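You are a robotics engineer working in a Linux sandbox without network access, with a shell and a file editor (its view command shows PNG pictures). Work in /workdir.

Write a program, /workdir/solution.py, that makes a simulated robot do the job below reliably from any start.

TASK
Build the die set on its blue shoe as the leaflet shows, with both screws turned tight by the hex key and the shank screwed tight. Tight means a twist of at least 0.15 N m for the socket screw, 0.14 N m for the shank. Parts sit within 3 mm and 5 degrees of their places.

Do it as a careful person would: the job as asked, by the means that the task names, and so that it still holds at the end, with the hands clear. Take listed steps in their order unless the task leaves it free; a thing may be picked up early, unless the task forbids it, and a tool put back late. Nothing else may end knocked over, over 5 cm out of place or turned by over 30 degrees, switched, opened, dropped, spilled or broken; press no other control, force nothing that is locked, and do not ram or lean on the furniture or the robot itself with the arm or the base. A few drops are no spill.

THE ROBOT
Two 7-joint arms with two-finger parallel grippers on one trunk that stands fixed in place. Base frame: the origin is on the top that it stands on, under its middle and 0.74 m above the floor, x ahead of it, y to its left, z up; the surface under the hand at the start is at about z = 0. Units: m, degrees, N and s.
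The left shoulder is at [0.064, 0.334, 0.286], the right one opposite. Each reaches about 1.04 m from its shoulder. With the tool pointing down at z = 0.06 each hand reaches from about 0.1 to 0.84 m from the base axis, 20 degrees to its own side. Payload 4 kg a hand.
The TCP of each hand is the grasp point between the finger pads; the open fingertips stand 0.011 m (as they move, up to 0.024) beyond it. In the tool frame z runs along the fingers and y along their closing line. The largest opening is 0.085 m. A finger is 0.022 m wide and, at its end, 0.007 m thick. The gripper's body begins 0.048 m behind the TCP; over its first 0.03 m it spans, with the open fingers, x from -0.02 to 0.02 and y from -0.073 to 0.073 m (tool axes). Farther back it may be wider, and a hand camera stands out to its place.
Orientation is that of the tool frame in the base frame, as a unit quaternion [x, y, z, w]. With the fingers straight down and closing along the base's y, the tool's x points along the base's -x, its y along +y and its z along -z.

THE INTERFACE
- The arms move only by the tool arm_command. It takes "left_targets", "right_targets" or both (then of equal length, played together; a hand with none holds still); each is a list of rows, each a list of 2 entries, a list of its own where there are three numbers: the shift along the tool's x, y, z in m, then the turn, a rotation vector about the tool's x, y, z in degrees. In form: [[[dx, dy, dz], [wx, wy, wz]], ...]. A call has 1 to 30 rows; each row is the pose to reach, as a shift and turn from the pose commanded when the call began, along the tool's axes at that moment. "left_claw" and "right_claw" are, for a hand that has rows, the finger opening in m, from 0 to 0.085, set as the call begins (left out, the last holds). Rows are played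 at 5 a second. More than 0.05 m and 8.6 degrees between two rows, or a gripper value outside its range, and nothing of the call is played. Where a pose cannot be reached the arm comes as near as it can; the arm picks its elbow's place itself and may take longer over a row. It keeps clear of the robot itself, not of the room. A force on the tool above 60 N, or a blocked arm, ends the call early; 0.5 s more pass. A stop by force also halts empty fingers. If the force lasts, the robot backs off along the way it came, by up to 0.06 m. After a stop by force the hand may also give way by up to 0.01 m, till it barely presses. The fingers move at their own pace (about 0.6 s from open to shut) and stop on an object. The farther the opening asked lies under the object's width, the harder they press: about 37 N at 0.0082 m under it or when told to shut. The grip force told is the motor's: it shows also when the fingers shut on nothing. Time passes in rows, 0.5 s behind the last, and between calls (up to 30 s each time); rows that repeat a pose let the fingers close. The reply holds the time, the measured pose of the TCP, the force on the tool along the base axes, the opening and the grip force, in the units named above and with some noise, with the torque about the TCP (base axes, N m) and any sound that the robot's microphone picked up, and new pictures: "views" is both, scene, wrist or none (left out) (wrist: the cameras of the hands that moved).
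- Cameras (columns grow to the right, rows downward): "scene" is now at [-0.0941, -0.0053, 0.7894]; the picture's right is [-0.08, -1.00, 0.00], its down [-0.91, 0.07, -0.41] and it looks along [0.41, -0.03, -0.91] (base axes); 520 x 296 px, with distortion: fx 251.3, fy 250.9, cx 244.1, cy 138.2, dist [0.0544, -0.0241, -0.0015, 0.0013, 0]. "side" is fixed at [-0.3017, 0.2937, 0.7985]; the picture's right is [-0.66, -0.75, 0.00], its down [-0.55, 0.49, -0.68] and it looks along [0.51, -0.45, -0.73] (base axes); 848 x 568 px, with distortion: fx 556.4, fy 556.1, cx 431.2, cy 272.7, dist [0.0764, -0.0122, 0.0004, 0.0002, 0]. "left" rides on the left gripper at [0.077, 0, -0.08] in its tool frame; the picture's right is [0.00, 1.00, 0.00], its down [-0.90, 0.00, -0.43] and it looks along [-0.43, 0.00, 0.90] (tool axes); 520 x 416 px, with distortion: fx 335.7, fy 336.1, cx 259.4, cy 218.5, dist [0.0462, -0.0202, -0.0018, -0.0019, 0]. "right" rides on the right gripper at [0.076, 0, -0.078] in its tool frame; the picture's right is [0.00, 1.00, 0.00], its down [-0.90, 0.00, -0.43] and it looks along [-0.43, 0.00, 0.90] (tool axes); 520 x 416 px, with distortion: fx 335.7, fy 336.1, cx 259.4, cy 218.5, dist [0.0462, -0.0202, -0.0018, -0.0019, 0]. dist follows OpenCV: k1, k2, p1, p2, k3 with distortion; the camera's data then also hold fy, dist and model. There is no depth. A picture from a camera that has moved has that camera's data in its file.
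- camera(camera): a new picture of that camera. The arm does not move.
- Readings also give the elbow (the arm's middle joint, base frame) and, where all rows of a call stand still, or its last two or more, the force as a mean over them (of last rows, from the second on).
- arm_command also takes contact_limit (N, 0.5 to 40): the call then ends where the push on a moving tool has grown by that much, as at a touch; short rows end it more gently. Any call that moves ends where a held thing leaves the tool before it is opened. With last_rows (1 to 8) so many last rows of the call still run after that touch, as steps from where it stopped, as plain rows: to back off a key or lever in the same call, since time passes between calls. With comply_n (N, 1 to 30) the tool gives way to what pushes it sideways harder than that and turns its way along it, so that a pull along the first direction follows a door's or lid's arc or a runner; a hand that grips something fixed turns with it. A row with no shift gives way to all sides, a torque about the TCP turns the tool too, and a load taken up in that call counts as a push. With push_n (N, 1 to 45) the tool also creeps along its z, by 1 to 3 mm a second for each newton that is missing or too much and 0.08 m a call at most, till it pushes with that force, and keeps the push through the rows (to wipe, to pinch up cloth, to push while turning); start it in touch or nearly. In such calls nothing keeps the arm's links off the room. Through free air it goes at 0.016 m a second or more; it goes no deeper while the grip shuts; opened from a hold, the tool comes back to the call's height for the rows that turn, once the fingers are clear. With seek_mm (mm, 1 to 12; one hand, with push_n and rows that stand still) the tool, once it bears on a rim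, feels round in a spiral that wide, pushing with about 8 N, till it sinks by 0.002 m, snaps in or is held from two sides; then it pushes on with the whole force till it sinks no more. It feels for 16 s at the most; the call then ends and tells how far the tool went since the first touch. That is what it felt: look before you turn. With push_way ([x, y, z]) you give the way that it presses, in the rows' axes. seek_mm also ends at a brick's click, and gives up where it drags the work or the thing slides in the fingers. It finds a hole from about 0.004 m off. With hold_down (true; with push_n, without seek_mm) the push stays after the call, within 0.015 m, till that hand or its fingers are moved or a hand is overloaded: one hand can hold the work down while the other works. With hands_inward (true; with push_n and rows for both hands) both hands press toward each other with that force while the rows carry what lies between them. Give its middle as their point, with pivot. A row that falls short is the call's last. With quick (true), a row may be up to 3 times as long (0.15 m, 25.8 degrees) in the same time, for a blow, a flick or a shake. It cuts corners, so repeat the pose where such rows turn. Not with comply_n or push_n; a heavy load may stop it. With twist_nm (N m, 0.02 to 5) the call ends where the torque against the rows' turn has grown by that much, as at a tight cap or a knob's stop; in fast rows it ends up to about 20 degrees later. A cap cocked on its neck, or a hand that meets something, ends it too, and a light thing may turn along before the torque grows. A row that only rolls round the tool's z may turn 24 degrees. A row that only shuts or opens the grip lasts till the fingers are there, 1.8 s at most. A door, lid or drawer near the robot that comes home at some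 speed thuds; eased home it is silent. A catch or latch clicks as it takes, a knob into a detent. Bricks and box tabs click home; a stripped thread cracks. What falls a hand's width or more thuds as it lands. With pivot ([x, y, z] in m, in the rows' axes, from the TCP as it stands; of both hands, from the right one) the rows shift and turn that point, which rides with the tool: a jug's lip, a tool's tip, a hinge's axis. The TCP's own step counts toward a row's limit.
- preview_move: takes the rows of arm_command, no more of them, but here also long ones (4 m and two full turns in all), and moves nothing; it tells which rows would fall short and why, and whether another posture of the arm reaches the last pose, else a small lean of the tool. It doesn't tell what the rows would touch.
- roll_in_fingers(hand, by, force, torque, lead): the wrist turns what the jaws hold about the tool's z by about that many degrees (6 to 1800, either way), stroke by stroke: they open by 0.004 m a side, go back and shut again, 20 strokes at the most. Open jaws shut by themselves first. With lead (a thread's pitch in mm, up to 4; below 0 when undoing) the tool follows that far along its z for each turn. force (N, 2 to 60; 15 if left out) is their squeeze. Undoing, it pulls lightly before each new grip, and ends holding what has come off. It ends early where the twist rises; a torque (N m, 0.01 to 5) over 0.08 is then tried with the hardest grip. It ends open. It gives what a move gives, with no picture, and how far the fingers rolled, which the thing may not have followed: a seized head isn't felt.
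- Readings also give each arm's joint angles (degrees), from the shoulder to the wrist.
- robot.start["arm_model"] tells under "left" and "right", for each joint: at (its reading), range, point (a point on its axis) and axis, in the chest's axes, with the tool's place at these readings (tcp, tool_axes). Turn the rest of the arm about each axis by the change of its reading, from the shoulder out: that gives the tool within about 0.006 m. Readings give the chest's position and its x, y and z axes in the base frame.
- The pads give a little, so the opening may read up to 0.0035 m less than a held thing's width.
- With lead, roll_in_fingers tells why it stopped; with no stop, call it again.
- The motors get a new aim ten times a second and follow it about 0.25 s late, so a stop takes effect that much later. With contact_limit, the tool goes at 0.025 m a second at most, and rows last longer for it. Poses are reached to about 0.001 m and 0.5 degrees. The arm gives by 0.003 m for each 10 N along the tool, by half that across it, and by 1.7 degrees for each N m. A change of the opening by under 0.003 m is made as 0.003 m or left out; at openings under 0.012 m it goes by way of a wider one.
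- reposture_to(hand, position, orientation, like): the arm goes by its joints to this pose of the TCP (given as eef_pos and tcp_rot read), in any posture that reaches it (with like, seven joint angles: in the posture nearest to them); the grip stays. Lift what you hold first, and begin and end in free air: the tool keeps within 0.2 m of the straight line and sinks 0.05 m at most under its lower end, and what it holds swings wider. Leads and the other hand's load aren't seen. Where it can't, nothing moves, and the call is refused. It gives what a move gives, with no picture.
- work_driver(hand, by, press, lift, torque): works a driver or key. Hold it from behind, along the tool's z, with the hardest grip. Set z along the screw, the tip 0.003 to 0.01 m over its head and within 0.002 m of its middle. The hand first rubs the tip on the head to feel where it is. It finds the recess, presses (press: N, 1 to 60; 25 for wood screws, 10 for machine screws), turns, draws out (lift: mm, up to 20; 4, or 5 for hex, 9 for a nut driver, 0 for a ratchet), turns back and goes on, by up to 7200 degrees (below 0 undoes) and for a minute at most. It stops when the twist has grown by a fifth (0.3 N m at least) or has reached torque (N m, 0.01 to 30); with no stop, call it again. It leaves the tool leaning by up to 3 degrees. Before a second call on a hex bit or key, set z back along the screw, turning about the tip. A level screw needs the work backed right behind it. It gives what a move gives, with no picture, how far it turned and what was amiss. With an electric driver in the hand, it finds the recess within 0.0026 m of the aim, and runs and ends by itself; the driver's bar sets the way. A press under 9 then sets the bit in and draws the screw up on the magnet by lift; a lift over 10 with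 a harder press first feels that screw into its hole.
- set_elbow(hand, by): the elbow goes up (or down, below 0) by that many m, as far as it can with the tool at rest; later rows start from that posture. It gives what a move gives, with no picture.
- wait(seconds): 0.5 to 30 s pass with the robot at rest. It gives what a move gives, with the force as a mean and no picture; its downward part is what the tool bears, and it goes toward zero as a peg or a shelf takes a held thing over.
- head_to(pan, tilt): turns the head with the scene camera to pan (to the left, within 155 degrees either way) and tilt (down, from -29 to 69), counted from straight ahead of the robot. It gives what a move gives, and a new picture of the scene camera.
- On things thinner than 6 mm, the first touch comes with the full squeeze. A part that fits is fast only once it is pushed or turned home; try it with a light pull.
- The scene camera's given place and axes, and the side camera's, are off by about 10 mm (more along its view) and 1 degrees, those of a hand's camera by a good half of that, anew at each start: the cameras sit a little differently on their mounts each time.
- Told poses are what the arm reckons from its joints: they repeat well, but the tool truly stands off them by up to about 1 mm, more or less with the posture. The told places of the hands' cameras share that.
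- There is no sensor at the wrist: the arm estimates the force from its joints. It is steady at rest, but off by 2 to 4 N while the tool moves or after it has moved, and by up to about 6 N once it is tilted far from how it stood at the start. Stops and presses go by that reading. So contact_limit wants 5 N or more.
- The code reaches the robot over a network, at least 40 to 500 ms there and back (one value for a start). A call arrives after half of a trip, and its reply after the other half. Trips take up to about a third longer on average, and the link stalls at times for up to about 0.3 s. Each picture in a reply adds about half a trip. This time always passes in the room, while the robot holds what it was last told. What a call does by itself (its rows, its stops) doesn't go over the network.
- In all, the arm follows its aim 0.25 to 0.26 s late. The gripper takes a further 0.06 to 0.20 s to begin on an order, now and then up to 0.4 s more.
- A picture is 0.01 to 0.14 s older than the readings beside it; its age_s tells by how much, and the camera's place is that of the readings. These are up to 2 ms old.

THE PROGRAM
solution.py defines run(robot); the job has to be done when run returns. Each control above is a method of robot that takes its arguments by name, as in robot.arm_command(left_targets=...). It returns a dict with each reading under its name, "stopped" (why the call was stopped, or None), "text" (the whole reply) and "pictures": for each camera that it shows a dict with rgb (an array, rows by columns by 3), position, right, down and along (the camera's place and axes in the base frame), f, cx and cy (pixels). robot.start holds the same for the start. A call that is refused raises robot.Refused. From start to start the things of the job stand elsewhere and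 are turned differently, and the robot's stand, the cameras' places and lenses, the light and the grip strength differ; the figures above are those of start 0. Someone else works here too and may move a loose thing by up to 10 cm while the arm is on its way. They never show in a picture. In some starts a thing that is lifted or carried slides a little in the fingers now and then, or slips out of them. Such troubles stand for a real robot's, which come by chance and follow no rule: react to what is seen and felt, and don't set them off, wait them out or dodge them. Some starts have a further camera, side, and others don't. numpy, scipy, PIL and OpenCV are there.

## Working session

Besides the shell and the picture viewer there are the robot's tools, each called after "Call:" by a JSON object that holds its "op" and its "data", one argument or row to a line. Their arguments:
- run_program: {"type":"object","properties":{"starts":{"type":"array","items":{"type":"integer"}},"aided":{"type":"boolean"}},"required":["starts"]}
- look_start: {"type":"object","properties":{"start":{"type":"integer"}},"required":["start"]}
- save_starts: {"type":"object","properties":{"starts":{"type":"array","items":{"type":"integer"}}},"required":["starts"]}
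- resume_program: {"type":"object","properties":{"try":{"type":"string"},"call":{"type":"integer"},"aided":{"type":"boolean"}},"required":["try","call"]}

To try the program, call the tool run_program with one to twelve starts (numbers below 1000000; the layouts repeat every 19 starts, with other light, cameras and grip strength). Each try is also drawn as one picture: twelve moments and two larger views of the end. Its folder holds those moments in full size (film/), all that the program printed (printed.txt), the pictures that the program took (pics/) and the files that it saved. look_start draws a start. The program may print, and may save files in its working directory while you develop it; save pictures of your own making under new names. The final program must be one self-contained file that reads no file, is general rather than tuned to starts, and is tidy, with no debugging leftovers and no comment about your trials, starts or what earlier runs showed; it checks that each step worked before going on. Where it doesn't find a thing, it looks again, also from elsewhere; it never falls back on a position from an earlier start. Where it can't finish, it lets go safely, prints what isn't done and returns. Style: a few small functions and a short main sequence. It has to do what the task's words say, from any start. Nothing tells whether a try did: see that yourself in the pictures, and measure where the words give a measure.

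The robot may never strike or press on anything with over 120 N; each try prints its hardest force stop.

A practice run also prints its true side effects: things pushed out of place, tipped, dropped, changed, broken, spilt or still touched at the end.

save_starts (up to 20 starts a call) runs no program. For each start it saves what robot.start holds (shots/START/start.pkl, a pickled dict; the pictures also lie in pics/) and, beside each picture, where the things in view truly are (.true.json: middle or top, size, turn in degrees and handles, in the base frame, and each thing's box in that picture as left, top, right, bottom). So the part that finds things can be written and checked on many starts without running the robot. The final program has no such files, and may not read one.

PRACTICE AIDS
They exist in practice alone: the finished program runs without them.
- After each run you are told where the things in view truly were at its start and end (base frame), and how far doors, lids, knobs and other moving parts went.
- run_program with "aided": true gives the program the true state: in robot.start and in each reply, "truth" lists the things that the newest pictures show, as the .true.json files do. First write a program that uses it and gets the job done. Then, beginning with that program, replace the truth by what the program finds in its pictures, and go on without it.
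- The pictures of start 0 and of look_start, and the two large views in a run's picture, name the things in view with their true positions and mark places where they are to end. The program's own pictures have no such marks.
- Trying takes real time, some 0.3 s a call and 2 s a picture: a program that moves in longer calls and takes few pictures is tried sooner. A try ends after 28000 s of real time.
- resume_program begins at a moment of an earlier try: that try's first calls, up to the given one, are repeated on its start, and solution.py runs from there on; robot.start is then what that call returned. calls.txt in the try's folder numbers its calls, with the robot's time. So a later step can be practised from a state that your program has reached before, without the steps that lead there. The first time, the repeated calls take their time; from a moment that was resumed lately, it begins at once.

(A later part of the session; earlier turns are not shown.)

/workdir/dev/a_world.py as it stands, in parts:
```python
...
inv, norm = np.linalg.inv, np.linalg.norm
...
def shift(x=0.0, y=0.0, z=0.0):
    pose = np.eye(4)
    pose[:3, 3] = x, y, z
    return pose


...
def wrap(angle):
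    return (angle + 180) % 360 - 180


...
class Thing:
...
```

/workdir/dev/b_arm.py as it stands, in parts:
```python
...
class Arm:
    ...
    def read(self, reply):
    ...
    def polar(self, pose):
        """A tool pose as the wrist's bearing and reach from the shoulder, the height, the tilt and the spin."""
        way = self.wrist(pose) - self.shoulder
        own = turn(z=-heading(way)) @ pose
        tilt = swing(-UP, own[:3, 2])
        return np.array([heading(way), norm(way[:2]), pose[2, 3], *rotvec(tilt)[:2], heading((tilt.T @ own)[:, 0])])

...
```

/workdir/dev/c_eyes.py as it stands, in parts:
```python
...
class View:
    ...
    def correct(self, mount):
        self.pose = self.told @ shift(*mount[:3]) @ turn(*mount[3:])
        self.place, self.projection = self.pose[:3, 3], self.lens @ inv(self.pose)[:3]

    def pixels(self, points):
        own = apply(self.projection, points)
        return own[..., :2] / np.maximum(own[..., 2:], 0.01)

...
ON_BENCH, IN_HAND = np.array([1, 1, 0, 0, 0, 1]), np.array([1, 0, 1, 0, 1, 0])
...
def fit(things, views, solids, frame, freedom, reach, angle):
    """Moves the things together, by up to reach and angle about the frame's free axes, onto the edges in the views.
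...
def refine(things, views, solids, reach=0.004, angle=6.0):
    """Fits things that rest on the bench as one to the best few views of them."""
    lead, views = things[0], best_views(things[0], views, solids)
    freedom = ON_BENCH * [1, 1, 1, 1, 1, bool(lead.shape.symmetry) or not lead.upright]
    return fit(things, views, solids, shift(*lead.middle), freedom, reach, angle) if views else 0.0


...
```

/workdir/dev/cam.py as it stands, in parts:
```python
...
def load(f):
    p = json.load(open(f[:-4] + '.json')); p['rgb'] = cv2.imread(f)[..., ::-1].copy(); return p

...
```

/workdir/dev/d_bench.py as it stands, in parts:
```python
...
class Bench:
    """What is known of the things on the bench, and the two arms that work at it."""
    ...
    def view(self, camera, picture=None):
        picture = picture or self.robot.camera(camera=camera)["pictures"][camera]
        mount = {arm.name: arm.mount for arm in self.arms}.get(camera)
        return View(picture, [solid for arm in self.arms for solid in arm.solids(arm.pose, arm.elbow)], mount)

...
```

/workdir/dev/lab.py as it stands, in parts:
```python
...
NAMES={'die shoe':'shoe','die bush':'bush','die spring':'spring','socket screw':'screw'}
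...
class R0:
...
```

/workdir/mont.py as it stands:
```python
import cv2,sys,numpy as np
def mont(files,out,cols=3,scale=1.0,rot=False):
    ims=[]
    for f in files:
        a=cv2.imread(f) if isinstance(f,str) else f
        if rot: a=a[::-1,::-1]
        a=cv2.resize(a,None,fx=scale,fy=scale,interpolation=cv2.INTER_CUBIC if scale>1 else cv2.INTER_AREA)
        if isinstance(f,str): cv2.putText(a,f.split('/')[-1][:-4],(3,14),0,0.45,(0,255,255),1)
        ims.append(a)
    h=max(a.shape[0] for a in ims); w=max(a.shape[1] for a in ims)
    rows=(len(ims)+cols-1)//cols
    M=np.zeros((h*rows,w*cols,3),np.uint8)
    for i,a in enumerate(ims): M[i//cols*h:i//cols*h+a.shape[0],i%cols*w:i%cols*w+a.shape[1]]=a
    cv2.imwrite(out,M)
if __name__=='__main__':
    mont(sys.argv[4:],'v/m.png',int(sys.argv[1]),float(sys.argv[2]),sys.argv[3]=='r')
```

```bash
cd /workdir && cut -c1-200 runs/016_start2/log.txt | sed 's/[a-z]* joints allow.*//;s/^\[[0-9]* [0-9]*s\]//' ; ls runs/016_start2/pics/*png | xargs -n1 basename | tr '\n' ' '
```

```text
 == tightening the screws
  choose hex key 0.3s left w 16 bother 0 pitch 0 spin -30 -> pitch 0 spin 2
   shows hex key edge 0.27 tint 0.95 moved [0.5 0. ] 0.3 err [-1.3 -0.7 -0.1] tilt 0 yaw 0.3
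   arm_comm l contact=9 z=105.4 F=[-1.  -0.1  2.1] w=24.8  
   arm_comm l left_cl=0.0 z=105.4 F=[-1.3  0.2  2.2] w=16.4  
   grip edge 0.33 slide [ 0.8  0.  -3.4] -1.5 belief err [-0.3 -0.9 -0.5] tilt 1 yaw 0.1 seen err [-0.2 -1.   2.9] tilt 1 yaw 0.1
   shows shoe edge 0.28 tint 0.71 moved [ 0.8 -0.6] -0.3 err [-0.2 -0.8 -0. ] tilt 0 yaw -0.0
 watcher 0.04904616544219359 285 -70
    pic hover [([0.339, -0.021, 0.04], 32.0, 0), ([0.34, -0.022, 0.127], -50.0, 1)]
 ['stopped', 'time_s', 'left_eef_pos', 'left_tcp_rot', 'left_force', 'left_mean force', 'left_torque', 'left_grip_width', 'left_gripper_force', 'left_joint angles', 'left_elbow', 'right_eef_
 stroke 0 touch tip 0.3 0.0 sink 0.40 roll -177.9 F [-2.4 -0.3  4.4] Tz 0.01 w 18.0  
    part 0 tip 0.4 -0.0 sink 6.20 roll -60.0 F [-0.2 -1.   7.2] Tz -0.02 w 19.2  
    part 1 tip -0.3 0.3 sink 6.50 roll 58.0 F [-1.9 -0.5  4.7] Tz -0.13 w 19.2  
    part 2 tip -0.6 -0.5 sink 7.00 roll 175.9 F [-0.7  1.4  7.2] Tz 0.11 w 19.2  
    pic end [([0.339, -0.021, 0.039], 79.0, 0), ([0.339, -0.021, 0.116], 134.0, 0)]
 stroke 1 touch tip -0.3 -0.4 sink 3.20 roll -178.0 F [-1.4  1.1  5.1] Tz -0.06 w 19.2  
    part 0 tip 0.6 -0.2 sink 3.50 roll -59.6 F [-0.2  0.5  5.8] Tz -0.07 w 19.2  
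    part 1 tip -0.5 0.3 sink 3.90 roll 58.3 F [-1.4  0.4  4.5] Tz 0.01 w 19.2  
    part 2 tip -0.7 -0.4 sink 8.30 roll 176.1 F [-0.7 -0.9  8. ] Tz 0.05 w 19.2  
    pic end [([0.339, -0.021, 0.038], 140.0, 0), ([0.339, -0.021, 0.115], 134.0, 0)]
 stroke 2 touch tip -0.2 0.1 sink 4.40 roll -177.8 F [-2.4 -0.3  6.6] Tz 0.07 w 19.2  
    part 0 tip 0.3 -0.2 sink 4.60 roll -59.6 F [-2.  -0.9  8.4] Tz -0.12 w 19.2  
    part 1 tip 0.1 0.3 sink 5.10 roll 58.4 F [-1.5 -0.4  4.4] Tz -0.06 w 19.2  
    part 2 tip -0.9 -0.4 sink 9.30 roll 175.9 F [-1.4  1.   3.3] Tz -0.07 w 19.2  
    pic end [([0.339, -0.021, 0.037], -161.0, 0), ([0.339, -0.021, 0.114], 134.0, 0)]
 stroke 3 touch tip -0.6 -0.0 sink 5.40 roll -178.2 F [-1.7  0.9  5.4] Tz 0.14 w 19.2  
    part 0 tip 0.2 -0.2 sink 5.80 roll -60.1 F [-2.1  1.6  6.7] Tz -0.01 w 19.2  
    part 1 tip -0.3 0.6 sink 6.10 roll 57.8 F [-0.1 -1.   3.6] Tz 0.08 w 18.8  
    part 2 tip -0.6 0.3 sink 6.50 roll 175.9 F [-0.2 -0.2  5. ] Tz -0.12 w 18.8  
    pic end [([0.339, -0.021, 0.036], -127.0, 0), ([0.339, -0.021, 0.116], 134.0, 0)]
 stroke 4 touch tip -1.0 0.1 sink 6.00 roll -177.9 F [-1.2 -0.5  3.5] Tz 0.05 w 18.8  
    part 0 tip 0.4 -0.7 sink 10.80 roll -59.8 F [-2.   0.1  6.9] Tz -0.09 w 19.2  
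    part 1 tip 0.1 0.2 sink 11.20 roll 57.8 F [-0.3  0.9  6.1] Tz 0.05 w 19.2  
    part 2 tip -0.8 -0.4 sink 11.60 roll 176.1 F [-1.4 -0.4  4. ] Tz -0.03 w 19.2  
    pic end [([0.339, -0.021, 0.035], -101.0, 0), ([0.339, -0.021, 0.112], 134.0, 1)]
 stroke 5 touch tip -0.5 -0.1 sink 7.90 roll -178.0 F [-0.8 -0.8  4.3] Tz 0.14 w 18.8  
    part 0 tip 0.2 -0.3 sink 8.30 roll -59.6 F [-0.7  1.9  5.8] Tz 0.01 w 18.8  
    part 1 tip -0.4 0.3 sink 8.50 roll 58.3 F [-1.   0.3  4.4] Tz -0.02 w 18.8  
    part 2 tip -0.7 -0.2 sink 12.70 roll 176.3 F [-1.6  0.6  4.5] Tz 0.00 w 18.8  
    pic end [([0.339, -0.021, 0.034], -41.0, 0), ([0.339, -0.021, 0.11], 134.0, 0)]
 stroke 6 touch tip -0.1 -0.6 sink 8.60 roll -178.0 F [-1.  -0.6  3.7] Tz -0.01 w 18.8  
    part 0 tip 0.4 -0.3 sink 9.30 roll -59.8 F [-2.2 -1.7  4.4] Tz 0.01 w 18.8  
    part 1 tip 0.1 0.3 sink 9.90 roll 58.0 F [-2.5 -0.5  7.7] Tz -0.03 w 18.8  
    part 2 tip 0.2 -0.1 sink 14.10 roll 175.3 F [-3.7 -1.3  5. ] Tz 0.36 w 18.8  
    pic end [([0.339, -0.021, 0.033], 21.0, 0), ([0.339, -0.021, 0.109], 135.0, 0)]
 stroke 7 touch tip 0.5 0.1 sink 10.20 roll -178.0 F [-1.  -1.7  5.2] Tz -0.04 w 18.8  
    part 0 tip 0.1 0.4 sink 13.20 roll -116.4 F [-1.2 -1.1  1.4] Tz 0.03 w 18.8 stopped in row 7 (left hand): the torque grew by the amount asked; the commanded pose is n 
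    pic end [([0.339, -0.021, 0.033], 10.0, 0), ([0.339, -0.021, 0.11], 67.0, 0)]
    pic up [([0.339, -0.021, 0.033], 10.0, 0), ([0.339, -0.021, 0.143], -50.0, 0)]
   grip edge 0.23 slide [-0.1  0.  -1.9] 0.0 belief err [ 0.3 -0.5 -2.4] tilt 0 yaw 0.2 seen err [ 0.3 -0.4 -0.5] tilt 0 yaw 0.2
   shows shoe edge 0.39 tint 0.74 moved [-0.2  0.1] 0.0 err [-0.1 -0.7 -0. ] tilt 0 yaw -0.0
    pic hover [([0.311, 0.021, 0.04], 69.0, 0), ([0.311, 0.02, 0.13], -50.0, 0)]
 ['stopped', 'time_s', 'left_eef_pos', 'left_tcp_rot', 'left_force', 'left_mean force', 'left_torque', 'left_grip_width', 'left_gripper_force', 'left_joint angles', 'left_elbow', 'right_eef_
 stroke 0 touch tip -0.3 -0.3 sink 1.10 roll -177.9 F [-1.5  0.8  1. ] Tz -0.06 w 18.8  
    part 0 tip 0.2 -0.2 sink 3.50 roll -59.9 F [-1.8 -3.1  6.8] Tz 0.11 w 18.8  
    part 1 tip 0.4 0.5 sink 3.80 roll 58.2 F [-2.4 -2.5  7. ] Tz 0.01 w 18.8  
    part 2 tip -0.9 -0.0 sink 7.80 roll 176.4 F [-1.  -2.1  5.2] Tz 0.01 w 18.8  
    pic end [([0.311, 0.021, 0.039], 140.0, 0), ([0.311, 0.021, 0.116], 134.0, 0)]
 stroke 1 touch tip -0.3 0.2 sink 4.10 roll -178.2 F [-1.8  0.1  3.5] Tz -0.15 w 18.8  
    part 0 tip 0.4 -0.1 sink 4.30 roll -60.1 F [-1.7 -1.5  5.3] Tz -0.07 w 18.8  
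    part 1 tip 0.1 0.4 sink 4.80 roll 58.0 F [-1.9 -0.5  5.9] Tz 0.03 w 18.8  
    part 2 tip -0.4 -0.3 sink 9.10 roll 176.1 F [-1.6 -0.2  5.2] Tz -0.05 w 18.8  
    pic end [([0.311, 0.021, 0.038], -160.0, 0), ([0.311, 0.021, 0.115], 134.0, 0)]
 stroke 2 touch tip -0.1 0.3 sink 4.90 roll -178.1 F [-3.1 -1.5  5.4] Tz 0.06 w 18.8  
    part 0 tip 0.5 -0.5 sink 5.30 roll -59.9 F [-1.6 -0.1  3.3] Tz 0.19 w 18.8  
    part 1 tip 0.0 0.4 sink 5.90 roll 57.8 F [-1.5 -1.8  5.1] Tz 0.00 w 18.8  
    part 2 tip -0.6 -0.1 sink 6.30 roll 176.1 F [-1.5  1.4  6.6] Tz 0.09 w 18.8  
    pic end [([0.311, 0.021, 0.037], -137.0, 0), ([0.311, 0.021, 0.118], 134.0, 1)]
 stroke 3 touch tip -0.1 -0.3 sink 4.10 roll -178.0 F [-2.  -1.2  1.2] Tz 0.04 w 18.8  
    part 0 tip 0.3 -0.4 sink 10.30 roll -59.8 F [-0.3 -1.9  4.5] Tz -0.15 w 18.8  
    part 1 tip 0.3 0.5 sink 10.80 roll 58.3 F [-3.1 -1.5  6. ] Tz -0.02 w 18.8  
    part 2 tip -0.5 -0.2 sink 11.50 roll 176.2 F [-1.9 -0.7  5.3] Tz 0.00 w 18.8  
    pic end [([0.311, 0.021, 0.036], -101.0, 0), ([0.311, 0.021, 0.113], 134.0, 1)]
 stroke 4 touch tip -0.9 0.1 sink 7.50 roll -178.3 F [-0.8 -1.2  3.3] Tz 0.09 w 18.8  
    part 0 tip 0.1 -0.2 sink 8.00 roll -60.0 F [-0.5 -2.   5. ] Tz -0.12 w 18.8  
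    part 1 tip -0.1 0.1 sink 8.50 roll 58.2 F [ 1.2 -1.4  5.3] Tz 0.03 w 18.8  
    part 2 tip -0.2 -0.3 sink 12.40 roll 175.6 F [ 1.1 -1.8  6.5] Tz 0.03 w 18.8  
    pic end [([0.311, 0.021, 0.035], -40.0, 0), ([0.311, 0.021, 0.111], 135.0, 0)]
 stroke 5 touch tip -0.9 0.2 sink 8.70 roll -178.1 F [-2.6  0.7  5.5] Tz -0.13 w 18.8  
    part 0 tip 0.2 -0.4 sink 9.00 roll -60.1 F [ 0.3 -1.   4.9] Tz 0.02 w 18.8  
    part 1 tip 0.5 0.4 sink 9.30 roll 58.2 F [ 0.3 -1.5  4.9] Tz 0.05 w 18.8  
    part 2 tip -0.9 0.0 sink 13.00 roll 175.9 F [-1.9  0.2  1.2] Tz -0.06 w 18.8  
    pic end [([0.311, 0.021, 0.034], 20.0, 0), ([0.311, 0.021, 0.111], 135.0, 0)]
 stroke 6 touch tip -0.5 -0.3 sink 8.90 roll -177.9 F [-0.2 -0.6  2.9] Tz -0.13 w 18.8  
    part 0 tip 0.4 -0.4 sink 10.40 roll -59.9 F [-0.3  0.1  7.5] Tz -0.05 w 18.8  
    part 1 tip 0.2 0.4 sink 10.60 roll 58.3 F [ 1.1 -1.1  5.4] Tz 0.05 w 18.8  
    part 2 tip -0.8 -0.3 sink 14.70 roll 175.9 F [-1.1 -0.8  2.8] Tz 0.13 w 18.4  
    pic end [([0.311, 0.021, 0.033], 80.0, 0), ([0.311, 0.021, 0.11], 135.0, 0)]
 stroke 7 touch tip -0.3 -0.1 sink 11.20 roll -178.2 F [-2.4 -0.5  6.3] Tz 0.11 w 18.8  
    part 0 tip 0.1 -0.3 sink 13.90 roll -90.0 F [-1.  -0.3  2.6] Tz 0.02 w 18.8 stopped in row 8 (left hand): the torque grew by the amount asked; the commanded pose is n 
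    pic end [([0.311, 0.021, 0.033], 47.0, 0), ([0.311, 0.021, 0.11], 41.0, 0)]
    pic up [([0.311, 0.021, 0.033], 47.0, 0), ([0.311, 0.021, 0.147], -49.0, 0)]
 EXIT
236_left.png 244_left.png 246_left.png 251_right.png 259_right.png 268_right.png 277_right.png 286_right.png 295_right.png 304_right.png 313_right.png 319_right.png 323_right.png 328_left.png 330_left.png 331_right.png 338_right.png 347_right.png 356_right.png 364_right.png 373_right.png 382_right.png 390_right.png 397_right.png 401_right.png 
```

```bash
cd /workdir && python3 - <<'EOF'
import cv2, glob, numpy as np
from mont import mont
L=[]
for n in ('246_left','330_left'):
    a=cv2.imread(f'runs/016_start2/pics/{n}.png'); L+=[a,cv2.resize(a[150:254,195:325],(520,416),interpolation=cv2.INTER_CUBIC)]
a=cv2.imread('runs/016_start2/pics/401_right.png')[::-1,::-1]; L+=[a,cv2.resize(a[160:316,160:355],(520,416),interpolation=cv2.INTER_CUBIC)]
mont([L[i] for i in (0,2,4,1,3,5)],'v/a.png',3,0.9)
EOF
```

```text
(no output)
```

View /workdir/v/a.png

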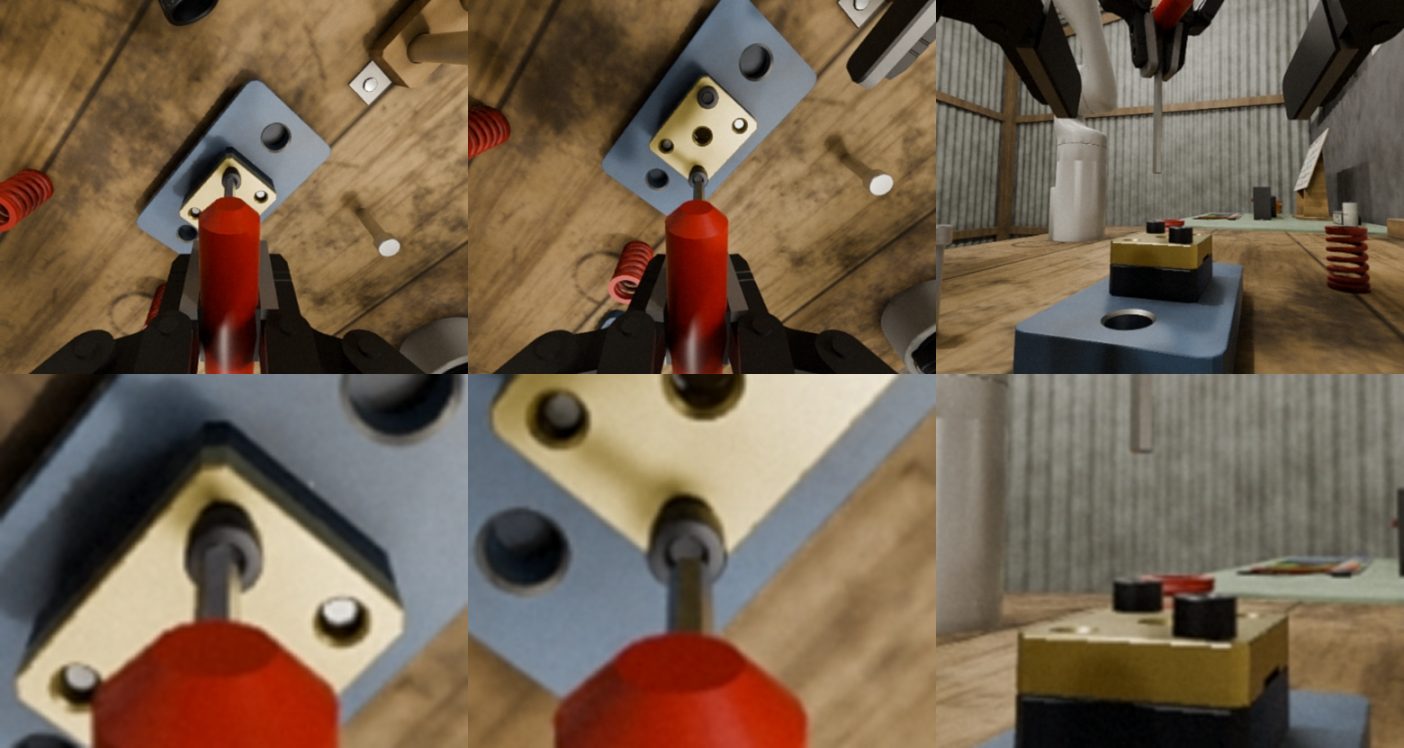

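```bash
cd /workdir && for n in 3 11 13; do echo "#### $n"; grep -E "==|grip|shows|TROUBLE|left the tool|sound|thud" runs/014_start$n/log.txt | awk '/== tight/{s=1} /== thin/{s=0} !s' | sed 's/[a-z]* joints allow a turn about the tool.s z of: \[[^]]*\]//;s/^\[\([0-9]*\) [0-9]*s\]/\1/' | cut -c1-150; done
```

```text
#### 3
87 == die block
95   shows die block edge 0.36 tint 0.79 moved [-1.7 -0.4] 0.0 err [-0.4  0.2  0. ] tilt 0 yaw 0.6
102   grip edge 0.29 slide [-0.3 -0.   0.1] 0.1 belief err [-0.8 -0.1 -0.1] tilt 0 yaw -0.3 seen err [-1.1 -0.1 -0.2] tilt 0 yaw -0.3
102   shows shoe edge 0.29 tint 0.82 moved [ 0.9 -1.2] 0.2 err [-0.4 -0.3 -0. ] tilt 0 yaw 0.0
106 == bush
111   shows bush edge 0.24 tint 0.76 moved [ 1.1 -0.9] -0.0 err [ 0.3 -0.6  0. ] tilt 0
118   grip edge 0.32 slide [ 0.4 -0.  -1.3] 1.6 belief err [ 0.  -0.5 -0.3] tilt 1 seen err [ 0.2 -1.1  1. ] tilt 1
118   shows shoe edge 0.29 tint 0.77 moved [-0.2 -0.4] -0.0 err [-0.8 -0.1 -0. ] tilt 0 yaw 0.0
124 == pressing the bush
131 == stripper plate
141   shows stripper plate edge 0.36 tint 0.25 moved [-0.1  0.2] 0.3 err [0.5 0.7 0. ] tilt 0 yaw 0.4
148   grip edge 0.34 slide [-0.8 -0.   0.4] -0.8 belief err [ 0.2  0.7 -0.6] tilt 0 yaw -0.0 seen err [ 0.2 -0.1 -1. ] tilt 0 yaw -0.0
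148   shows shoe edge 0.34 tint 0.82 moved [-0.8  1.9] -0.0 err [ 1.2  0.7 -0. ] tilt 0 yaw 0.0
153 == first screw
158   shows screw edge 0.40 tint 0.21 moved [0.  0.7] -0.1 err [0.6 0.4 0.6] tilt 86
166   grip edge 0.14 slide [-2.6  0.   3.7] 7.8 belief err [-0.5 -0.3  0.9] tilt 2 seen err [-3.7  3.5 -2. ] tilt 2
166   shows shoe edge 0.33 tint 0.71 moved [-0.  -0.5] -0.0 err [ 0.7  0.7 -0. ] tilt 0 yaw 0.0
170 == second screw
181   shows screw edge 0.27 tint 0.12 moved [ 0. -0.] 0.1 err [-0.4 -0.7  0.6] tilt 86
188   grip edge 0.26 slide [-2.3  0.   2.4] -0.0 belief err [0.2 0.5 0.2] tilt 87 seen err [-2.1  0.5 -2.2] tilt 87
196   shows screw edge 0.33 tint 0.35 moved [ 0.1 -0.8] -0.0 err [-0.6 -0.4  0.7] tilt 86
204   grip edge 0.24 slide [ 0.4  0.  -2. ] -3.2 belief err [ 0.1 -0.   0.8] tilt 1 seen err [1.7 1.9 1.9] tilt 1
204   shows shoe edge 0.28 tint 0.73 moved [ 0.2 -0.3] -0.0 err [ 0.4  0.5 -0. ] tilt 0 yaw 0.0
282 == thin pillar
287   shows thin pillar edge 0.29 tint 0.54 moved [-0.9  1.8] -0.0 err [1.2 0.4 0. ] tilt 0
294   grip edge 0.27 slide [-2.3  0.   1.2] -0.6 belief err [ 0.3  0.6 -0.6] tilt 0 seen err [-1.5 -1.4 -1.8] tilt 0
294   shows shoe edge 0.27 tint 0.74 moved [-0.  -0.2] -0.4 err [ 0.8  0.3 -0. ] tilt 0 yaw -0.3
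299 == thick pillar
304   shows thick pillar edge 0.24 tint 0.61 moved [-0.2  0.3] -0.0 err [0.7 0.4 0. ] tilt 0
312   grip edge 0.25 slide [ 0.7 -0.  -0.7] 0.1 belief err [0.4 0.9 0.3] tilt 0 seen err [1.1 1.4 1. ] tilt 0
312   shows shoe edge 0.24 tint 0.75 moved [-0.5  0.2] 0.2 err [ 1.1  0.8 -0. ] tilt 0 yaw -0.0
317 == first spring
322   shows spring edge 0.37 tint 0.99 moved [-0.2  0.4] -0.0 err [1.  0.8 0. ] tilt 0
329   grip edge 0.21 slide [ 0.1  0.  -0.1] -0.6 belief err [ 0.5  0.2 -0.6] tilt 0 seen err [ 0.5  0.1 -0.5] tilt 0
329   shows shoe edge 0.29 tint 0.84 moved [0.3 0.1] -0.3 err [ 1.1  0.5 -0. ] tilt 0 yaw -0.4
334 == second spring
339   shows spring edge 0.35 tint 0.99 moved [-0.4  0.8] -0.0 err [1.4 0.2 0. ] tilt 0
346   grip edge 0.30 slide [ 0.2 -0.  -0.4] -0.5 belief err [0.8 0.8 0.5] tilt 0 seen err [0.9 0.9 0.9] tilt 0
346   shows shoe edge 0.27 tint 0.73 moved [-0.1 -0.3] -0.0 err [ 0.8  0.5 -0. ] tilt 0 yaw -0.4
350 == top plate
356   shows top plate edge 0.32 tint 0.66 moved [-0.3  0.6] 0.0 err [1.2 0.4 0.2] tilt 0 yaw -0.4
363   grip edge 0.27 slide [-0.3 -0.   0.3] -0.3 belief err [ 0.6  0.9 -0.1] tilt 0 yaw -0.4 seen err [ 0.6  0.6 -0.4] tilt 0 yaw -0.4
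363   shows shoe edge 0.00 tint 0.00 moved [0. 0.] -0.0 err [ 0.8  0.5 -0. ] tilt 0 yaw -0.4
363 TROUBLE the shoe is not where it was
363 TROUBLE still holding
#### 11
90 == die block
95   shows die block edge 0.43 tint 0.71 moved [-0.8  0.1] 0.3 err [-0.9 -0.7  0. ] tilt 0 yaw -0.2
103   grip edge 0.33 slide [-1.   0.   2.9] -1.6 belief err [ 0.4 -1.8  0.1] tilt 0 yaw 0.0 seen err [ 0.4 -2.9 -2.8] tilt 0 yaw -0.0
103   shows shoe edge 0.39 tint 0.89 moved [ 0.6 -1.1] 0.0 err [-1.1 -0.6 -0. ] tilt 0 yaw 0.1
108 == bush
113   shows bush edge 0.31 tint 0.50 moved [-0.1 -0.3] 0.0 err [-1.5 -0.2  0. ] tilt 0
120   grip edge 0.21 slide [-3.3 -0.   3.7] 0.7 belief err [-0.4 -0.2 -0.4] tilt 0 seen err [-1.9 -3.1 -4.1] tilt 0
120   shows shoe edge 0.39 tint 0.80 moved [-0.2 -0.5] 0.0 err [-1.6 -0.5 -0. ] tilt 0 yaw 0.1
126 == pressing the bush
134 == stripper plate
140   shows stripper plate edge 0.39 tint 0.82 moved [ 0.8 -1. ] 0.3 err [-1.3 -0.8  0. ] tilt 0 yaw 0.1
147   grip edge 0.32 slide [-3.3 -0.   4.2] -2.6 belief err [ 0.3 -0.7  0. ] tilt 0 yaw 0.2 seen err [ 0.4 -4.1 -4.2] tilt 0 yaw 0.2
147   shows shoe edge 0.40 tint 0.84 moved [-0.2  0. ] -0.1 err [-1.6 -0.3 -0. ] tilt 0 yaw -0.0
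152 == first screw
162   shows screw edge 0.37 tint 0.03 moved [-0.   0.7] 0.0 err [-0.2  0.   0.6] tilt 86
170   grip edge 0.35 slide [-1.6 -0.   1.9] -3.2 belief err [-0.9 -1.4 -1.1] tilt 88 seen err [-2.6 -1.4 -3. ] tilt 88
178   shows screw edge 0.37 tint 0.42 moved [-0.   1.1] 0.1 err [ 0.4 -0.3  0.6] tilt 86
186   grip edge 0.32 slide [-0. -0. -2.] 0.6 belief err [ 0.4 -0.3  0.8] tilt 0 seen err [1.4 0.9 2. ] tilt 0
186   shows shoe edge 0.35 tint 0.53 moved [-1.5  2.1] -0.5 err [ 0.4  1.2 -0. ] tilt 0 yaw -0.5
190 == second screw
196   shows screw edge 0.38 tint 0.66 moved [0.  0.7] 0.0 err [ 0.4 -0.1  0.6] tilt 86
204   grip edge 0.22 slide [ 1.5  0.  -5.4] 2.5 belief err [0.3 0.1 0.1] tilt 1 seen err [-1.5 -2.   4.7] tilt 1
204   shows shoe edge 0.36 tint 0.79 moved [ 1.7 -1.6] 0.3 err [-1.2 -0.5 -0. ] tilt 0 yaw -0.2
#### 13
89 == die block
94   shows die block edge 0.47 tint 0.73 moved [0.1 0.8] 0.2 err [ 2.2 -0.2  0. ] tilt 0 yaw 0.2
101   grip edge 0.21 slide [-0.3  0.   0.6] -1.0 belief err [ 0.5 -0.6  0.1] tilt 0 yaw 0.2 seen err [ 0.5 -0.9 -0.5] tilt 0 yaw 0.2
101   shows shoe edge 0.39 tint 0.81 moved [-0.1  0.6] -0.1 err [ 2.  -0.7 -0. ] tilt 0 yaw -0.1
105 == bush
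110   shows bush edge 0.38 tint 0.74 moved [-0.6  3.6] 0.0 err [ 2.1 -1.4  0. ] tilt 0
117   grip edge 0.16 slide [ 5.5  0.  -0.4] -4.8 belief err [0.7 0.4 0.5] tilt 1 seen err [4.1 3.8 0.9] tilt 1
117   shows shoe edge 0.38 tint 0.62 moved [-0.2  0.2] -0.0 err [ 2.2 -0.5 -0. ] tilt 0 yaw -0.1
123 == pressing the bush
131 == stripper plate
136   shows stripper plate edge 0.42 tint 0.35 moved [ 0.9 -0.8] -0.7 err [ 2.2 -1.1  0. ] tilt 0 yaw -0.1
144   grip edge 0.29 slide [ 3.3  0.  -3.7] 2.5 belief err [-0.  -0.7  0.1] tilt 0 yaw 0.6 seen err [-0.   2.6  3.8] tilt 0 yaw 0.6
144   shows shoe edge 0.40 tint 0.76 moved [-0.2  0. ] -0.1 err [ 2.2 -0.3 -0. ] tilt 0 yaw -0.2
148 == first screw
156   shows screw edge 0.36 tint 0.46 moved [ 0. -2.] -0.1 err [-1.4 -0.4  0.6] tilt 86
163   grip edge 0.31 slide [ 0.7 -0.  -2.9] 1.6 belief err [-1.   0.2  1.1] tilt 1 seen err [-2.2 -0.5  3.5] tilt 1
163   shows shoe edge 0.41 tint 0.88 moved [-0.6 -2.6] 0.2 err [-0.4  0.3 -0. ] tilt 0 yaw 0.0
167 == second screw
176   shows screw edge 0.36 tint 0.29 moved [-0.1  2.8] -0.0 err [ 2.5 -1.3  0.6] tilt 86
183   grip edge 0.22 slide [-0.7  0.  -1.8] -0.1 belief err [-0.5  1.2  0.4] tilt 86 seen err [-0.2  0.6  2.2] tilt 86
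194   shows screw edge 0.40 tint 0.38 moved [-0.  -1.6] -0.1 err [-1.9 -0.2  0.7] tilt 86
202   grip edge 0.28 slide [-1.9 -0.   1.8] -0.7 belief err [-0.4 -1.   0.8] tilt 0 seen err [-0.5 -1.1 -2. ] tilt 0
202   shows shoe edge 0.32 tint 0.73 moved [1.  0.3] 0.2 err [-0.2 -0.7 -0. ] tilt 0 yaw 0.2
```

```bash
cd /workdir && cat runs/014_start13/pics/016_left.json 2>/dev/null | head -30; ls runs/014_start13/pics | head -70 | tr '\n' ' '; cat >> dev/lab.py <<'EOF'
def run_views(run):
    """the pictures of a run with the program's state at each"""
    recs=[]; f=open(f'/workdir/runs/{run}/views.pkl','rb')
    while True:
        try: recs.append(pickle.load(f))
        except EOFError: break
    start=pickle.load(open(f'/workdir/runs/{run}/start.pkl','rb'))
    files={c:[p for p in sorted(glob.glob(f'/workdir/runs/{run}/pics/*_{c}.png'),key=lambda p:int(os.path.basename(p).split('_')[0])) if not os.path.basename(p).startswith('000')] for c in('left','right','scene')}
    out=[]
    for n,cam,caller,st in recs:
        if n==0: pic=start['pictures'][cam]; name='000'
        else:
            p=files[cam].pop(0); pic=json.load(open(p[:-4]+'.json')); pic['rgb']=np.ascontiguousarray(cv2.imread(p)[...,::-1]); name=os.path.basename(p)[:-4]
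        b=Bench(R0(start)); restore(b,st); v=b.view(cam,pic); v.name,v.cam,v.caller,v.n,v.bench,v.truth=name,cam,caller,n,b,st['truth']; out.append(v)
    return out
exec(open('/workdir/dev/wrap.py').read().split('def _restore')[1].split('def _patch')[0].join(['def restore','']))
EOF
python3 - <<'EOF'
exec(open('/workdir/dev/lab.py').read())
for run in ('014_start13','014_start11','014_start3','014_start2'):
    V=run_views(run); b=V[-1].bench
    print(run,[(a.mount[:3]*1000,a.mount[3:]) for a in b.arms],[sum(v.cam==c and v.caller=='<listcomp>' or v.cam==c and v.caller=='sweep' for v in V[:30]) for c in('left','right')])
EOF
```

```text
{"position": [0.4518, 0.6576, 0.3599], "right": [0.6427, -0.7661, -0.0004], "down": [-0.7625, -0.6397, 0.0972], "along": [-0.0747, -0.0622, -0.9952], "f": 335.7, "cx": 259.4, "cy": 218.5, "fy": 336.1, "dist": [0.0462, -0.0202, -0.0018, -0.0019, 0], "model": "radial", "age_s": 0.02}000_left.json 000_left.png 000_right.json 000_right.png 000_scene.json 000_scene.png 000_side.json 000_side.png 012_scene.json 012_scene.png 016_left.json 016_left.png 020_left.json 020_left.png 023_left.json 023_left.png 026_left.json 026_left.png 030_left.json 030_left.png 033_left.json 033_left.png 037_left.json 037_left.png 040_left.json 040_left.png 044_left.json 044_left.png 049_left.json 049_left.png 052_left.json 052_left.png 057_left.json 057_left.png 065_right.json 065_right.png 069_right.json 069_right.png 072_right.json 072_right.png 075_right.json 075_right.png 079_right.json 079_right.png 082_right.json 082_right.png 086_right.json 086_right.png 089_right.json 089_right.png 093_right.json 093_right.png 096_right.json 096_right.png 100_right.json 100_right.png 105_right.json 105_right.png 111_right.json 111_right.png 119_right.json 119_right.png 129_right.json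 129_right.png 137_right.json 137_right.png 158_right.json 158_right.png 167_right.json 167_right.png 014_start13 [(array([-4.874,  4.949, -7.993]), array([-0.279, -0.074, -0.029])), (array([-4.597, -0.743,  2.317]), array([-0.533,  0.014, -0.138]))] [12, 12]
014_start11 [(array([ 2.274,  8.625, -6.619]), array([-0.676,  0.374,  0.517])), (array([-7.35 , -2.969, -9.739]), array([ 0.121,  0.137, -0.289]))] [12, 12]
014_start3 [(array([ -2.076,   0.092, -13.366]), array([ 0.059, -0.092, -0.157])), (array([ 6.419, -4.203, 21.045]), array([0.026, 0.448, 0.219]))] [12, 12]
014_start2 [(array([ 1.246, -1.797,  3.749]), array([-0.598,  0.17 , -0.142])), (array([  3.57 ,  -0.188, -11.176]), array([ 0.59 ,  0.425, -0.509]))] [12, 12]
```

```bash
cd /workdir && cat > t30.py <<'EOF'
exec(open('/workdir/dev/lab.py').read())
np.set_printoptions(precision=1)
for run in sys.argv[1:]:
    V=run_views(run); b=V[-1].bench
    true=[t for v in V for t in v.truth if t['name']=='die shoe'][0]; print(run,true['centre'],true['yaw'])
    for v in V:
        if v.cam=='scene': continue
        arm=b.arms[v.cam=='right']; v.correct(arm.mount)
        die=[Thing(t.kind,t.pose) for t in (v.bench.die or b.die[:1])]
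        px=v.pixels(die[0].middle)
        if not(60<px[0]<460 and 40<px[1]<380) or v.caller=='take': continue
        a=v.bench.arms[v.cam=='right']
        e=refine(die,[v],a.load.solids if a.load else [])
        d=(die[0].middle-true['centre'])*1000; d[2]=0
        print(v.name,v.caller[:6],f'edge {e:.2f} px',px.round(),'base',d[:2],'tool',(a.pose[:3,:3].T@d)[:2],f'spin {a.polar(a.pose)[5]:.0f} z {a.pose[2,3]:.2f} pitch {np.degrees(np.arcsin(a.pose[2,0])):.0f}')
EOF
python3 t30.py 014_start13 014_start11
```

```text
014_start13 [0.325, 0.05, 0.021] -90.0
030_left sweep edge 0.42 px [368. 314.] base [-0.7 -0.7] tool [-0.3  1. ] spin 0 z 0.26 pitch 20
033_left sweep edge 0.39 px [382.  89.] base [-1.  -0.4] tool [-0.6  0.9] spin 0 z 0.27 pitch 0
037_left sweep edge 0.38 px [168.  81.] base [-1.  -0.7] tool [0.1 1.2] spin -1 z 0.27 pitch 0
040_left sweep edge 0.43 px [183. 308.] base [-0.7 -0.7] tool [0.2 1. ] spin -0 z 0.26 pitch 20
049_left sweep edge 0.41 px [276. 140.] base [-0.9 -0.7] tool [-1.1 -0.2] spin 85 z 0.17 pitch -12
052_left sweep edge 0.41 px [279. 163.] base [-1.  -0.7] tool [-0.2  1.2] spin 0 z 0.17 pitch 0
057_left sweep edge 0.38 px [256. 163.] base [-1.5 -0.7] tool [1.6 0.4] spin -95 z 0.17 pitch 0
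079_right sweep edge 0.43 px [ 72. 273.] base [ 1.7 -0.7] tool [1.  1.4] spin -0 z 0.26 pitch 20
089_right sweep edge 0.44 px [300. 234.] base [ 1.8 -0.5] tool [0.5 1.8] spin -0 z 0.26 pitch 20
096_right sweep edge 0.43 px [279. 125.] base [ 1.6 -1.2] tool [ 1.9 -0.1] spin -87 z 0.17 pitch -12
100_right sweep edge 0.45 px [273. 186.] base [ 1.7 -0.6] tool [0.4 1.8] spin 0 z 0.17 pitch -0
105_right sweep edge 0.38 px [252. 178.] base [ 1.7 -0.8] tool [-1.8  0.2] spin 95 z 0.17 pitch -0
119_right line_u edge 0.39 px [264. 235.] base [ 2.  -0.7] tool [-0.7  2. ] spin 35 z 0.08 pitch -0
137_right line_u edge 0.38 px [267. 237.] base [ 2.2 -0.5] tool [1.2 1.9] spin -10 z 0.08 pitch 0
167_right line_u edge 0.40 px [267. 240.] base [ 2.2 -0.3] tool [-0.3  2.2] spin 35 z 0.08 pitch 0
189_left line_u edge 0.41 px [225. 319.] base [-0.4  0.3] tool [-0.1 -0.5] spin 114 z 0.11 pitch 56
232_left line_u edge 0.32 px [229. 302.] base [-0.2 -0.7] tool [ 0.4 -0.3] spin -124 z 0.11 pitch 56
249_left line_u edge 0.33 px [282. 186.] base [-0.8 -1.2] tool [1.2 0.8] spin -42 z 0.20 pitch 0
014_start11 [0.325, 0.1, 0.021] -90.0
032_left sweep edge 0.41 px [319. 333.] base [0.2 0.3] tool [-0.  -0.3] spin -0 z 0.26 pitch 20
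035_left sweep edge 0.39 px [324. 111.] base [0.4 0.5] tool [ 0.1 -0.7] spin 0 z 0.27 pitch 0
039_left sweep edge 0.37 px [138. 122.] base [0.2 0.1] tool [ 0.  -0.2] spin -0 z 0.27 pitch -0
042_left sweep edge 0.43 px [153. 344.] base [0.2 0.5] tool [-0.4 -0.4] spin -0 z 0.26 pitch 20
050_left sweep edge 0.40 px [256. 141.] base [0.3 0.1] tool [0.3 0.2] spin 84 z 0.17 pitch -12
053_left sweep edge 0.41 px [272. 163.] base [0.4 0.3] tool [ 0.1 -0.5] spin 0 z 0.17 pitch -0
059_left sweep edge 0.37 px [248. 147.] base [0.4 0.1] tool [-0.3 -0.2] spin -95 z 0.17 pitch 0
091_right sweep edge 0.43 px [280. 196.] base [-1.2 -0.3] tool [-0.8 -0.9] spin -0 z 0.26 pitch 20
099_right sweep edge 0.41 px [287. 138.] base [-1.3 -0.5] tool [-0.7  1.2] spin -88 z 0.17 pitch -12
104_right sweep edge 0.42 px [268. 199.] base [-1.2 -0.3] tool [-0.9 -0.9] spin -0 z 0.17 pitch 0
108_right sweep edge 0.37 px [252. 183.] base [-1.5 -0.9] tool [ 1.  -1.4] spin 95 z 0.17 pitch 0
123_right line_u edge 0.39 px [276. 246.] base [-1.1 -0.6] tool [-0.6 -1.1] spin 31 z 0.08 pitch -0
142_right line_u edge 0.39 px [275. 243.] base [-1.6 -0.5] tool [-1.2 -1.2] spin 3 z 0.08 pitch 0
172_right line_u edge 0.40 px [273. 246.] base [-1.6 -0.3] tool [-0.3 -1.6] spin 32 z 0.08 pitch -0
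216_left line_u edge 0.35 px [296. 320.] base [0.4 1.2] tool [-0.7  0.4] spin -125 z 0.11 pitch 56
236_left line_u edge 0.36 px [297. 319.] base [-1.2 -0.5] tool [-0.6 -0.6] spin 130 z 0.11 pitch 56
255_left line_u edge 0.31 px [270. 179.] base [0.2 0.1] tool [-0.1 -0.2] spin -48 z 0.20 pitch 0
```

```bash
cd /workdir && cat > t31.py <<'EOF'
exec(open('/workdir/dev/lab.py').read())
np.set_printoptions(precision=1)
for run in sys.argv[1:]:
    V=run_views(run); b=V[-1].bench
    for v in V:
        if v.caller!='line_up': continue
        a=v.bench.arms[v.cam=='right']; t=Thing(a.load.kind,a.load.pose)
        if t.kind=='hex key': continue
        c=[u for u in v.truth if NAMES.get(u['name'],u['name'])==t.kind]; tr=min(c,key=lambda u:norm(t.middle-u['centre']))
        m0=t.middle
        e=fit([t],[v],[],shift(*t.middle),ON_BENCH*[1,1,1,1,1,0],0.004,3)
        die=[Thing(u.kind,u.pose) for u in v.bench.die]; e2=refine(die,[v],t.solids); ts=[u for u in v.truth if u['name']=='die shoe']
        print(v.name,t.kind.ljust(14),f'edge {e:.2f} belief',(m0-tr['centre'])*1000,'seen',(t.middle-tr['centre'])[:2]*1000,'shoe',ts and (die[0].middle-ts[0]['centre'])[:2]*1000,'tool move',a.pose[:3,:3].T@(t.middle-m0)*1000,'cam in tool',(inv(a.pose)@v.told)[:3,3]*1000)
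EOF
python3 t31.py 014_start13 014_start11 014_start3 014_start2
```

```text
119_right die block      edge 0.44 belief [ 0.5 -0.6  0.1] seen [ 2.3 -0.4] shoe [ 2.  -0.7] tool move [ 0.2  1.8 -0. ] cam in tool [ 76.4   1.5 -80.9]
137_right bush           edge 0.43 belief [0.7 0.4 0.5] seen [ 2.1 -0.5] shoe [ 2.2 -0.6] tool move [ 0.4  1.6 -0. ] cam in tool [ 77.4   1.2 -80.8]
167_right stripper plate edge 0.45 belief [-0.  -0.7  0.1] seen [ 1.6 -0.4] shoe [ 2.2 -0.3] tool move [ 0.4  1.6 -0. ] cam in tool [ 76.6   1.1 -80.8]
189_left screw          edge 0.30 belief [-1.   0.2  1.1] seen [-1.8 -0.6] shoe [-0.4  0.3] tool move [-0.6  0.3 -1. ] cam in tool [ 76.6  -0.1 -79.5]
232_left screw          edge 0.32 belief [-0.4 -1.   0.8] seen [ 0.2 -0.7] shoe [-0.2 -0.7] tool move [-0.3 -0.2 -0.5] cam in tool [ 76.4  -0.  -79.6]
123_right die block      edge 0.43 belief [ 0.4 -1.8  0.1] seen [-0.7 -0.7] shoe [-1.1 -0.6] tool move [ 1.1 -1.1 -0. ] cam in tool [ 76.5  -0.8 -80.8]
142_right bush           edge 0.34 belief [-0.4 -0.2 -0.4] seen [-1.6 -0.4] shoe [-1.6 -0.5] tool move [-0.7 -1.  -0. ] cam in tool [ 75.6  -0.6 -81.1]
172_right stripper plate edge 0.45 belief [ 0.3 -0.7  0. ] seen [-1.2 -0.8] shoe [-1.6 -0.3] tool move [-0.2 -1.5 -0. ] cam in tool [ 76.6  -1.1 -81. ]
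216_left screw          edge 0.31 belief [ 0.4 -0.3  0.8] seen [1.2 0.7] shoe [0.4 1.2] tool move [-0.7  0.1 -1. ] cam in tool [ 77.6   0.5 -79.1]
236_left screw          edge 0.25 belief [0.3 0.1 0.1] seen [-1.3 -0.4] shoe [-1.2 -0.5] tool move [-0.8 -0.9 -1.2] cam in tool [ 77.7  -0.4 -79.4]
123_left die block      edge 0.32 belief [-0.8 -0.1 -0.1] seen [-1.1 -0.5] shoe [-0.4 -0.3] tool move [-0.3  0.4 -0. ] cam in tool [ 76.9  -0.1 -79.7]
141_left bush           edge 0.32 belief [ 0.  -0.5 -0.3] seen [-0.5 -0.2] shoe [-0.8 -0.1] tool move [-0.5  0.5 -0. ] cam in tool [ 77.    0.1 -79.4]
175_right stripper plate edge 0.38 belief [ 0.2  0.7 -0.6] seen [0.9 0.3] shoe [1.1 0.7] tool move [-0.4  0.7  0. ] cam in tool [ 77.7   0.5 -80.4]
195_right screw          edge 0.22 belief [-0.5 -0.3  0.9] seen [0.9 1.5] shoe [0.7 0.7] tool move [0.2 2.2 0.4] cam in tool [ 77.5   0.9 -80.1]
237_left screw          edge 0.21 belief [ 0.1 -0.   0.8] seen [2.4 2.8] shoe [0.4 0.5] tool move [-2.1  0.  -3.1] cam in tool [ 76.8  -0.1 -80.1]
336_right thin pillar    edge 0.31 belief [ 0.3  0.6 -0.6] seen [ 0.2 -0.2] shoe [0.8 0.3] tool move [-0.6  0.5  0. ] cam in tool [ 77.6   0.1 -80.7]
355_right thick pillar   edge 0.25 belief [0.4 0.9 0.3] seen [0.1 1. ] shoe [1.1 0.8] tool move [-0.3 -0.3 -0. ] cam in tool [ 77.7  -0.3 -80.4]
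372_right spring         edge 0.29 belief [ 0.5  0.2 -0.6] seen [ 1.2 -0.1] shoe [1.1 0.5] tool move [ 0.1  0.7 -0. ] cam in tool [ 78.2   0.2 -80.6]
389_right spring         edge 0.29 belief [0.8 0.8 0.5] seen [0.8 0.8] shoe [0.8 0.5] tool move [-0.1 -0.   0. ] cam in tool [ 77.7  -0.3 -80.1]
407_right top plate      edge 0.33 belief [ 0.6  0.9 -0.1] seen [1.4 0.8] shoe [0.8 0.5] tool move [-0.1  0.8 -0. ] cam in tool [ 77.7   0.2 -80.6]
120_right die block      edge 0.38 belief [-1.2  0.2  0.2] seen [-1.5 -0.2] shoe [-1.1 -0.4] tool move [-0.3  0.4  0. ] cam in tool [ 75.6   0.3 -80.7]
141_left bush           edge 0.44 belief [-0.4 -0.4  0.3] seen [-0.8 -0.5] shoe [-0.5 -0.3] tool move [ 0.1  0.4 -0. ] cam in tool [ 76.8   0.1 -79.5]
171_left stripper plate edge 0.39 belief [ 0.1 -0.7 -0.3] seen [-0.4 -0.7] shoe [-0.4 -0.6] tool move [ 0.   0.6 -0. ] cam in tool [ 76.7   0.4 -79.5]
205_left screw          edge 0.23 belief [ 0.3 -0.2  0.9] seen [2.3 2.5] shoe [ 0.3 -0.3] tool move [-1.9  0.1 -2.8] cam in tool [ 76.7   0.2 -79.9]
225_left screw          edge 0.31 belief [ 0.2 -0.4  0.6] seen [0.5 0.6] shoe [ 0.4 -0. ] tool move [-0.4  0.5 -0.9] cam in tool [ 76.3   0.3 -79.9]
318_left thin pillar    edge 0.28 belief [ 0.1 -0.1 -0.3] seen [-0.5  0.4] shoe [ 0.1 -0.1] tool move [-0.8 -0.  -0. ] cam in tool [ 76.7  -0.1 -79.6]
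336_left thick pillar   edge 0.32 belief [-0.2 -0.4 -0.4] seen [-0.8 -0.1] shoe [-0.6 -0.3] tool move [-0.6  0.3 -0. ] cam in tool [ 76.5  -0.  -79.7]
483_left spring         edge 0.34 belief [-0.1  0.3 -0.4] seen [-0.8 -0.1] shoe [-0.2 -0.1] tool move [0.1 0.8 0. ] cam in tool [ 76.6   0.7 -79.5]
502_left spring         edge 0.30 belief [-0.2 -0.  -0.2] seen [-0.4  0. ] shoe [-0.4 -0.3] tool move [-0.2  0.2 -0. ] cam in tool [ 76.7  -0.1 -79.6]
524_right top plate      edge 0.34 belief [-0.1 -0.   0. ] seen [-0.9  0.3] shoe [-1.  -0.1] tool move [ 0.3 -0.7  0. ] cam in tool [ 76.9  -0.9 -80.8]
540_right punch          edge 0.31 belief [-0.8  0.  -0.5] seen [-1.4 -0. ] shoe [-1.3  0.2] tool move [-0.3 -0.4 -0. ] cam in tool [ 75.9  -0.7 -80.8]
577_left shank          edge 0.28 belief [ 0.2 -0.  -0.7] seen [-0.5 -0.3] shoe [-0.5  0.1] tool move [-0.4  0.7  0. ] cam in tool [ 76.8   0.4 -79.9]
```

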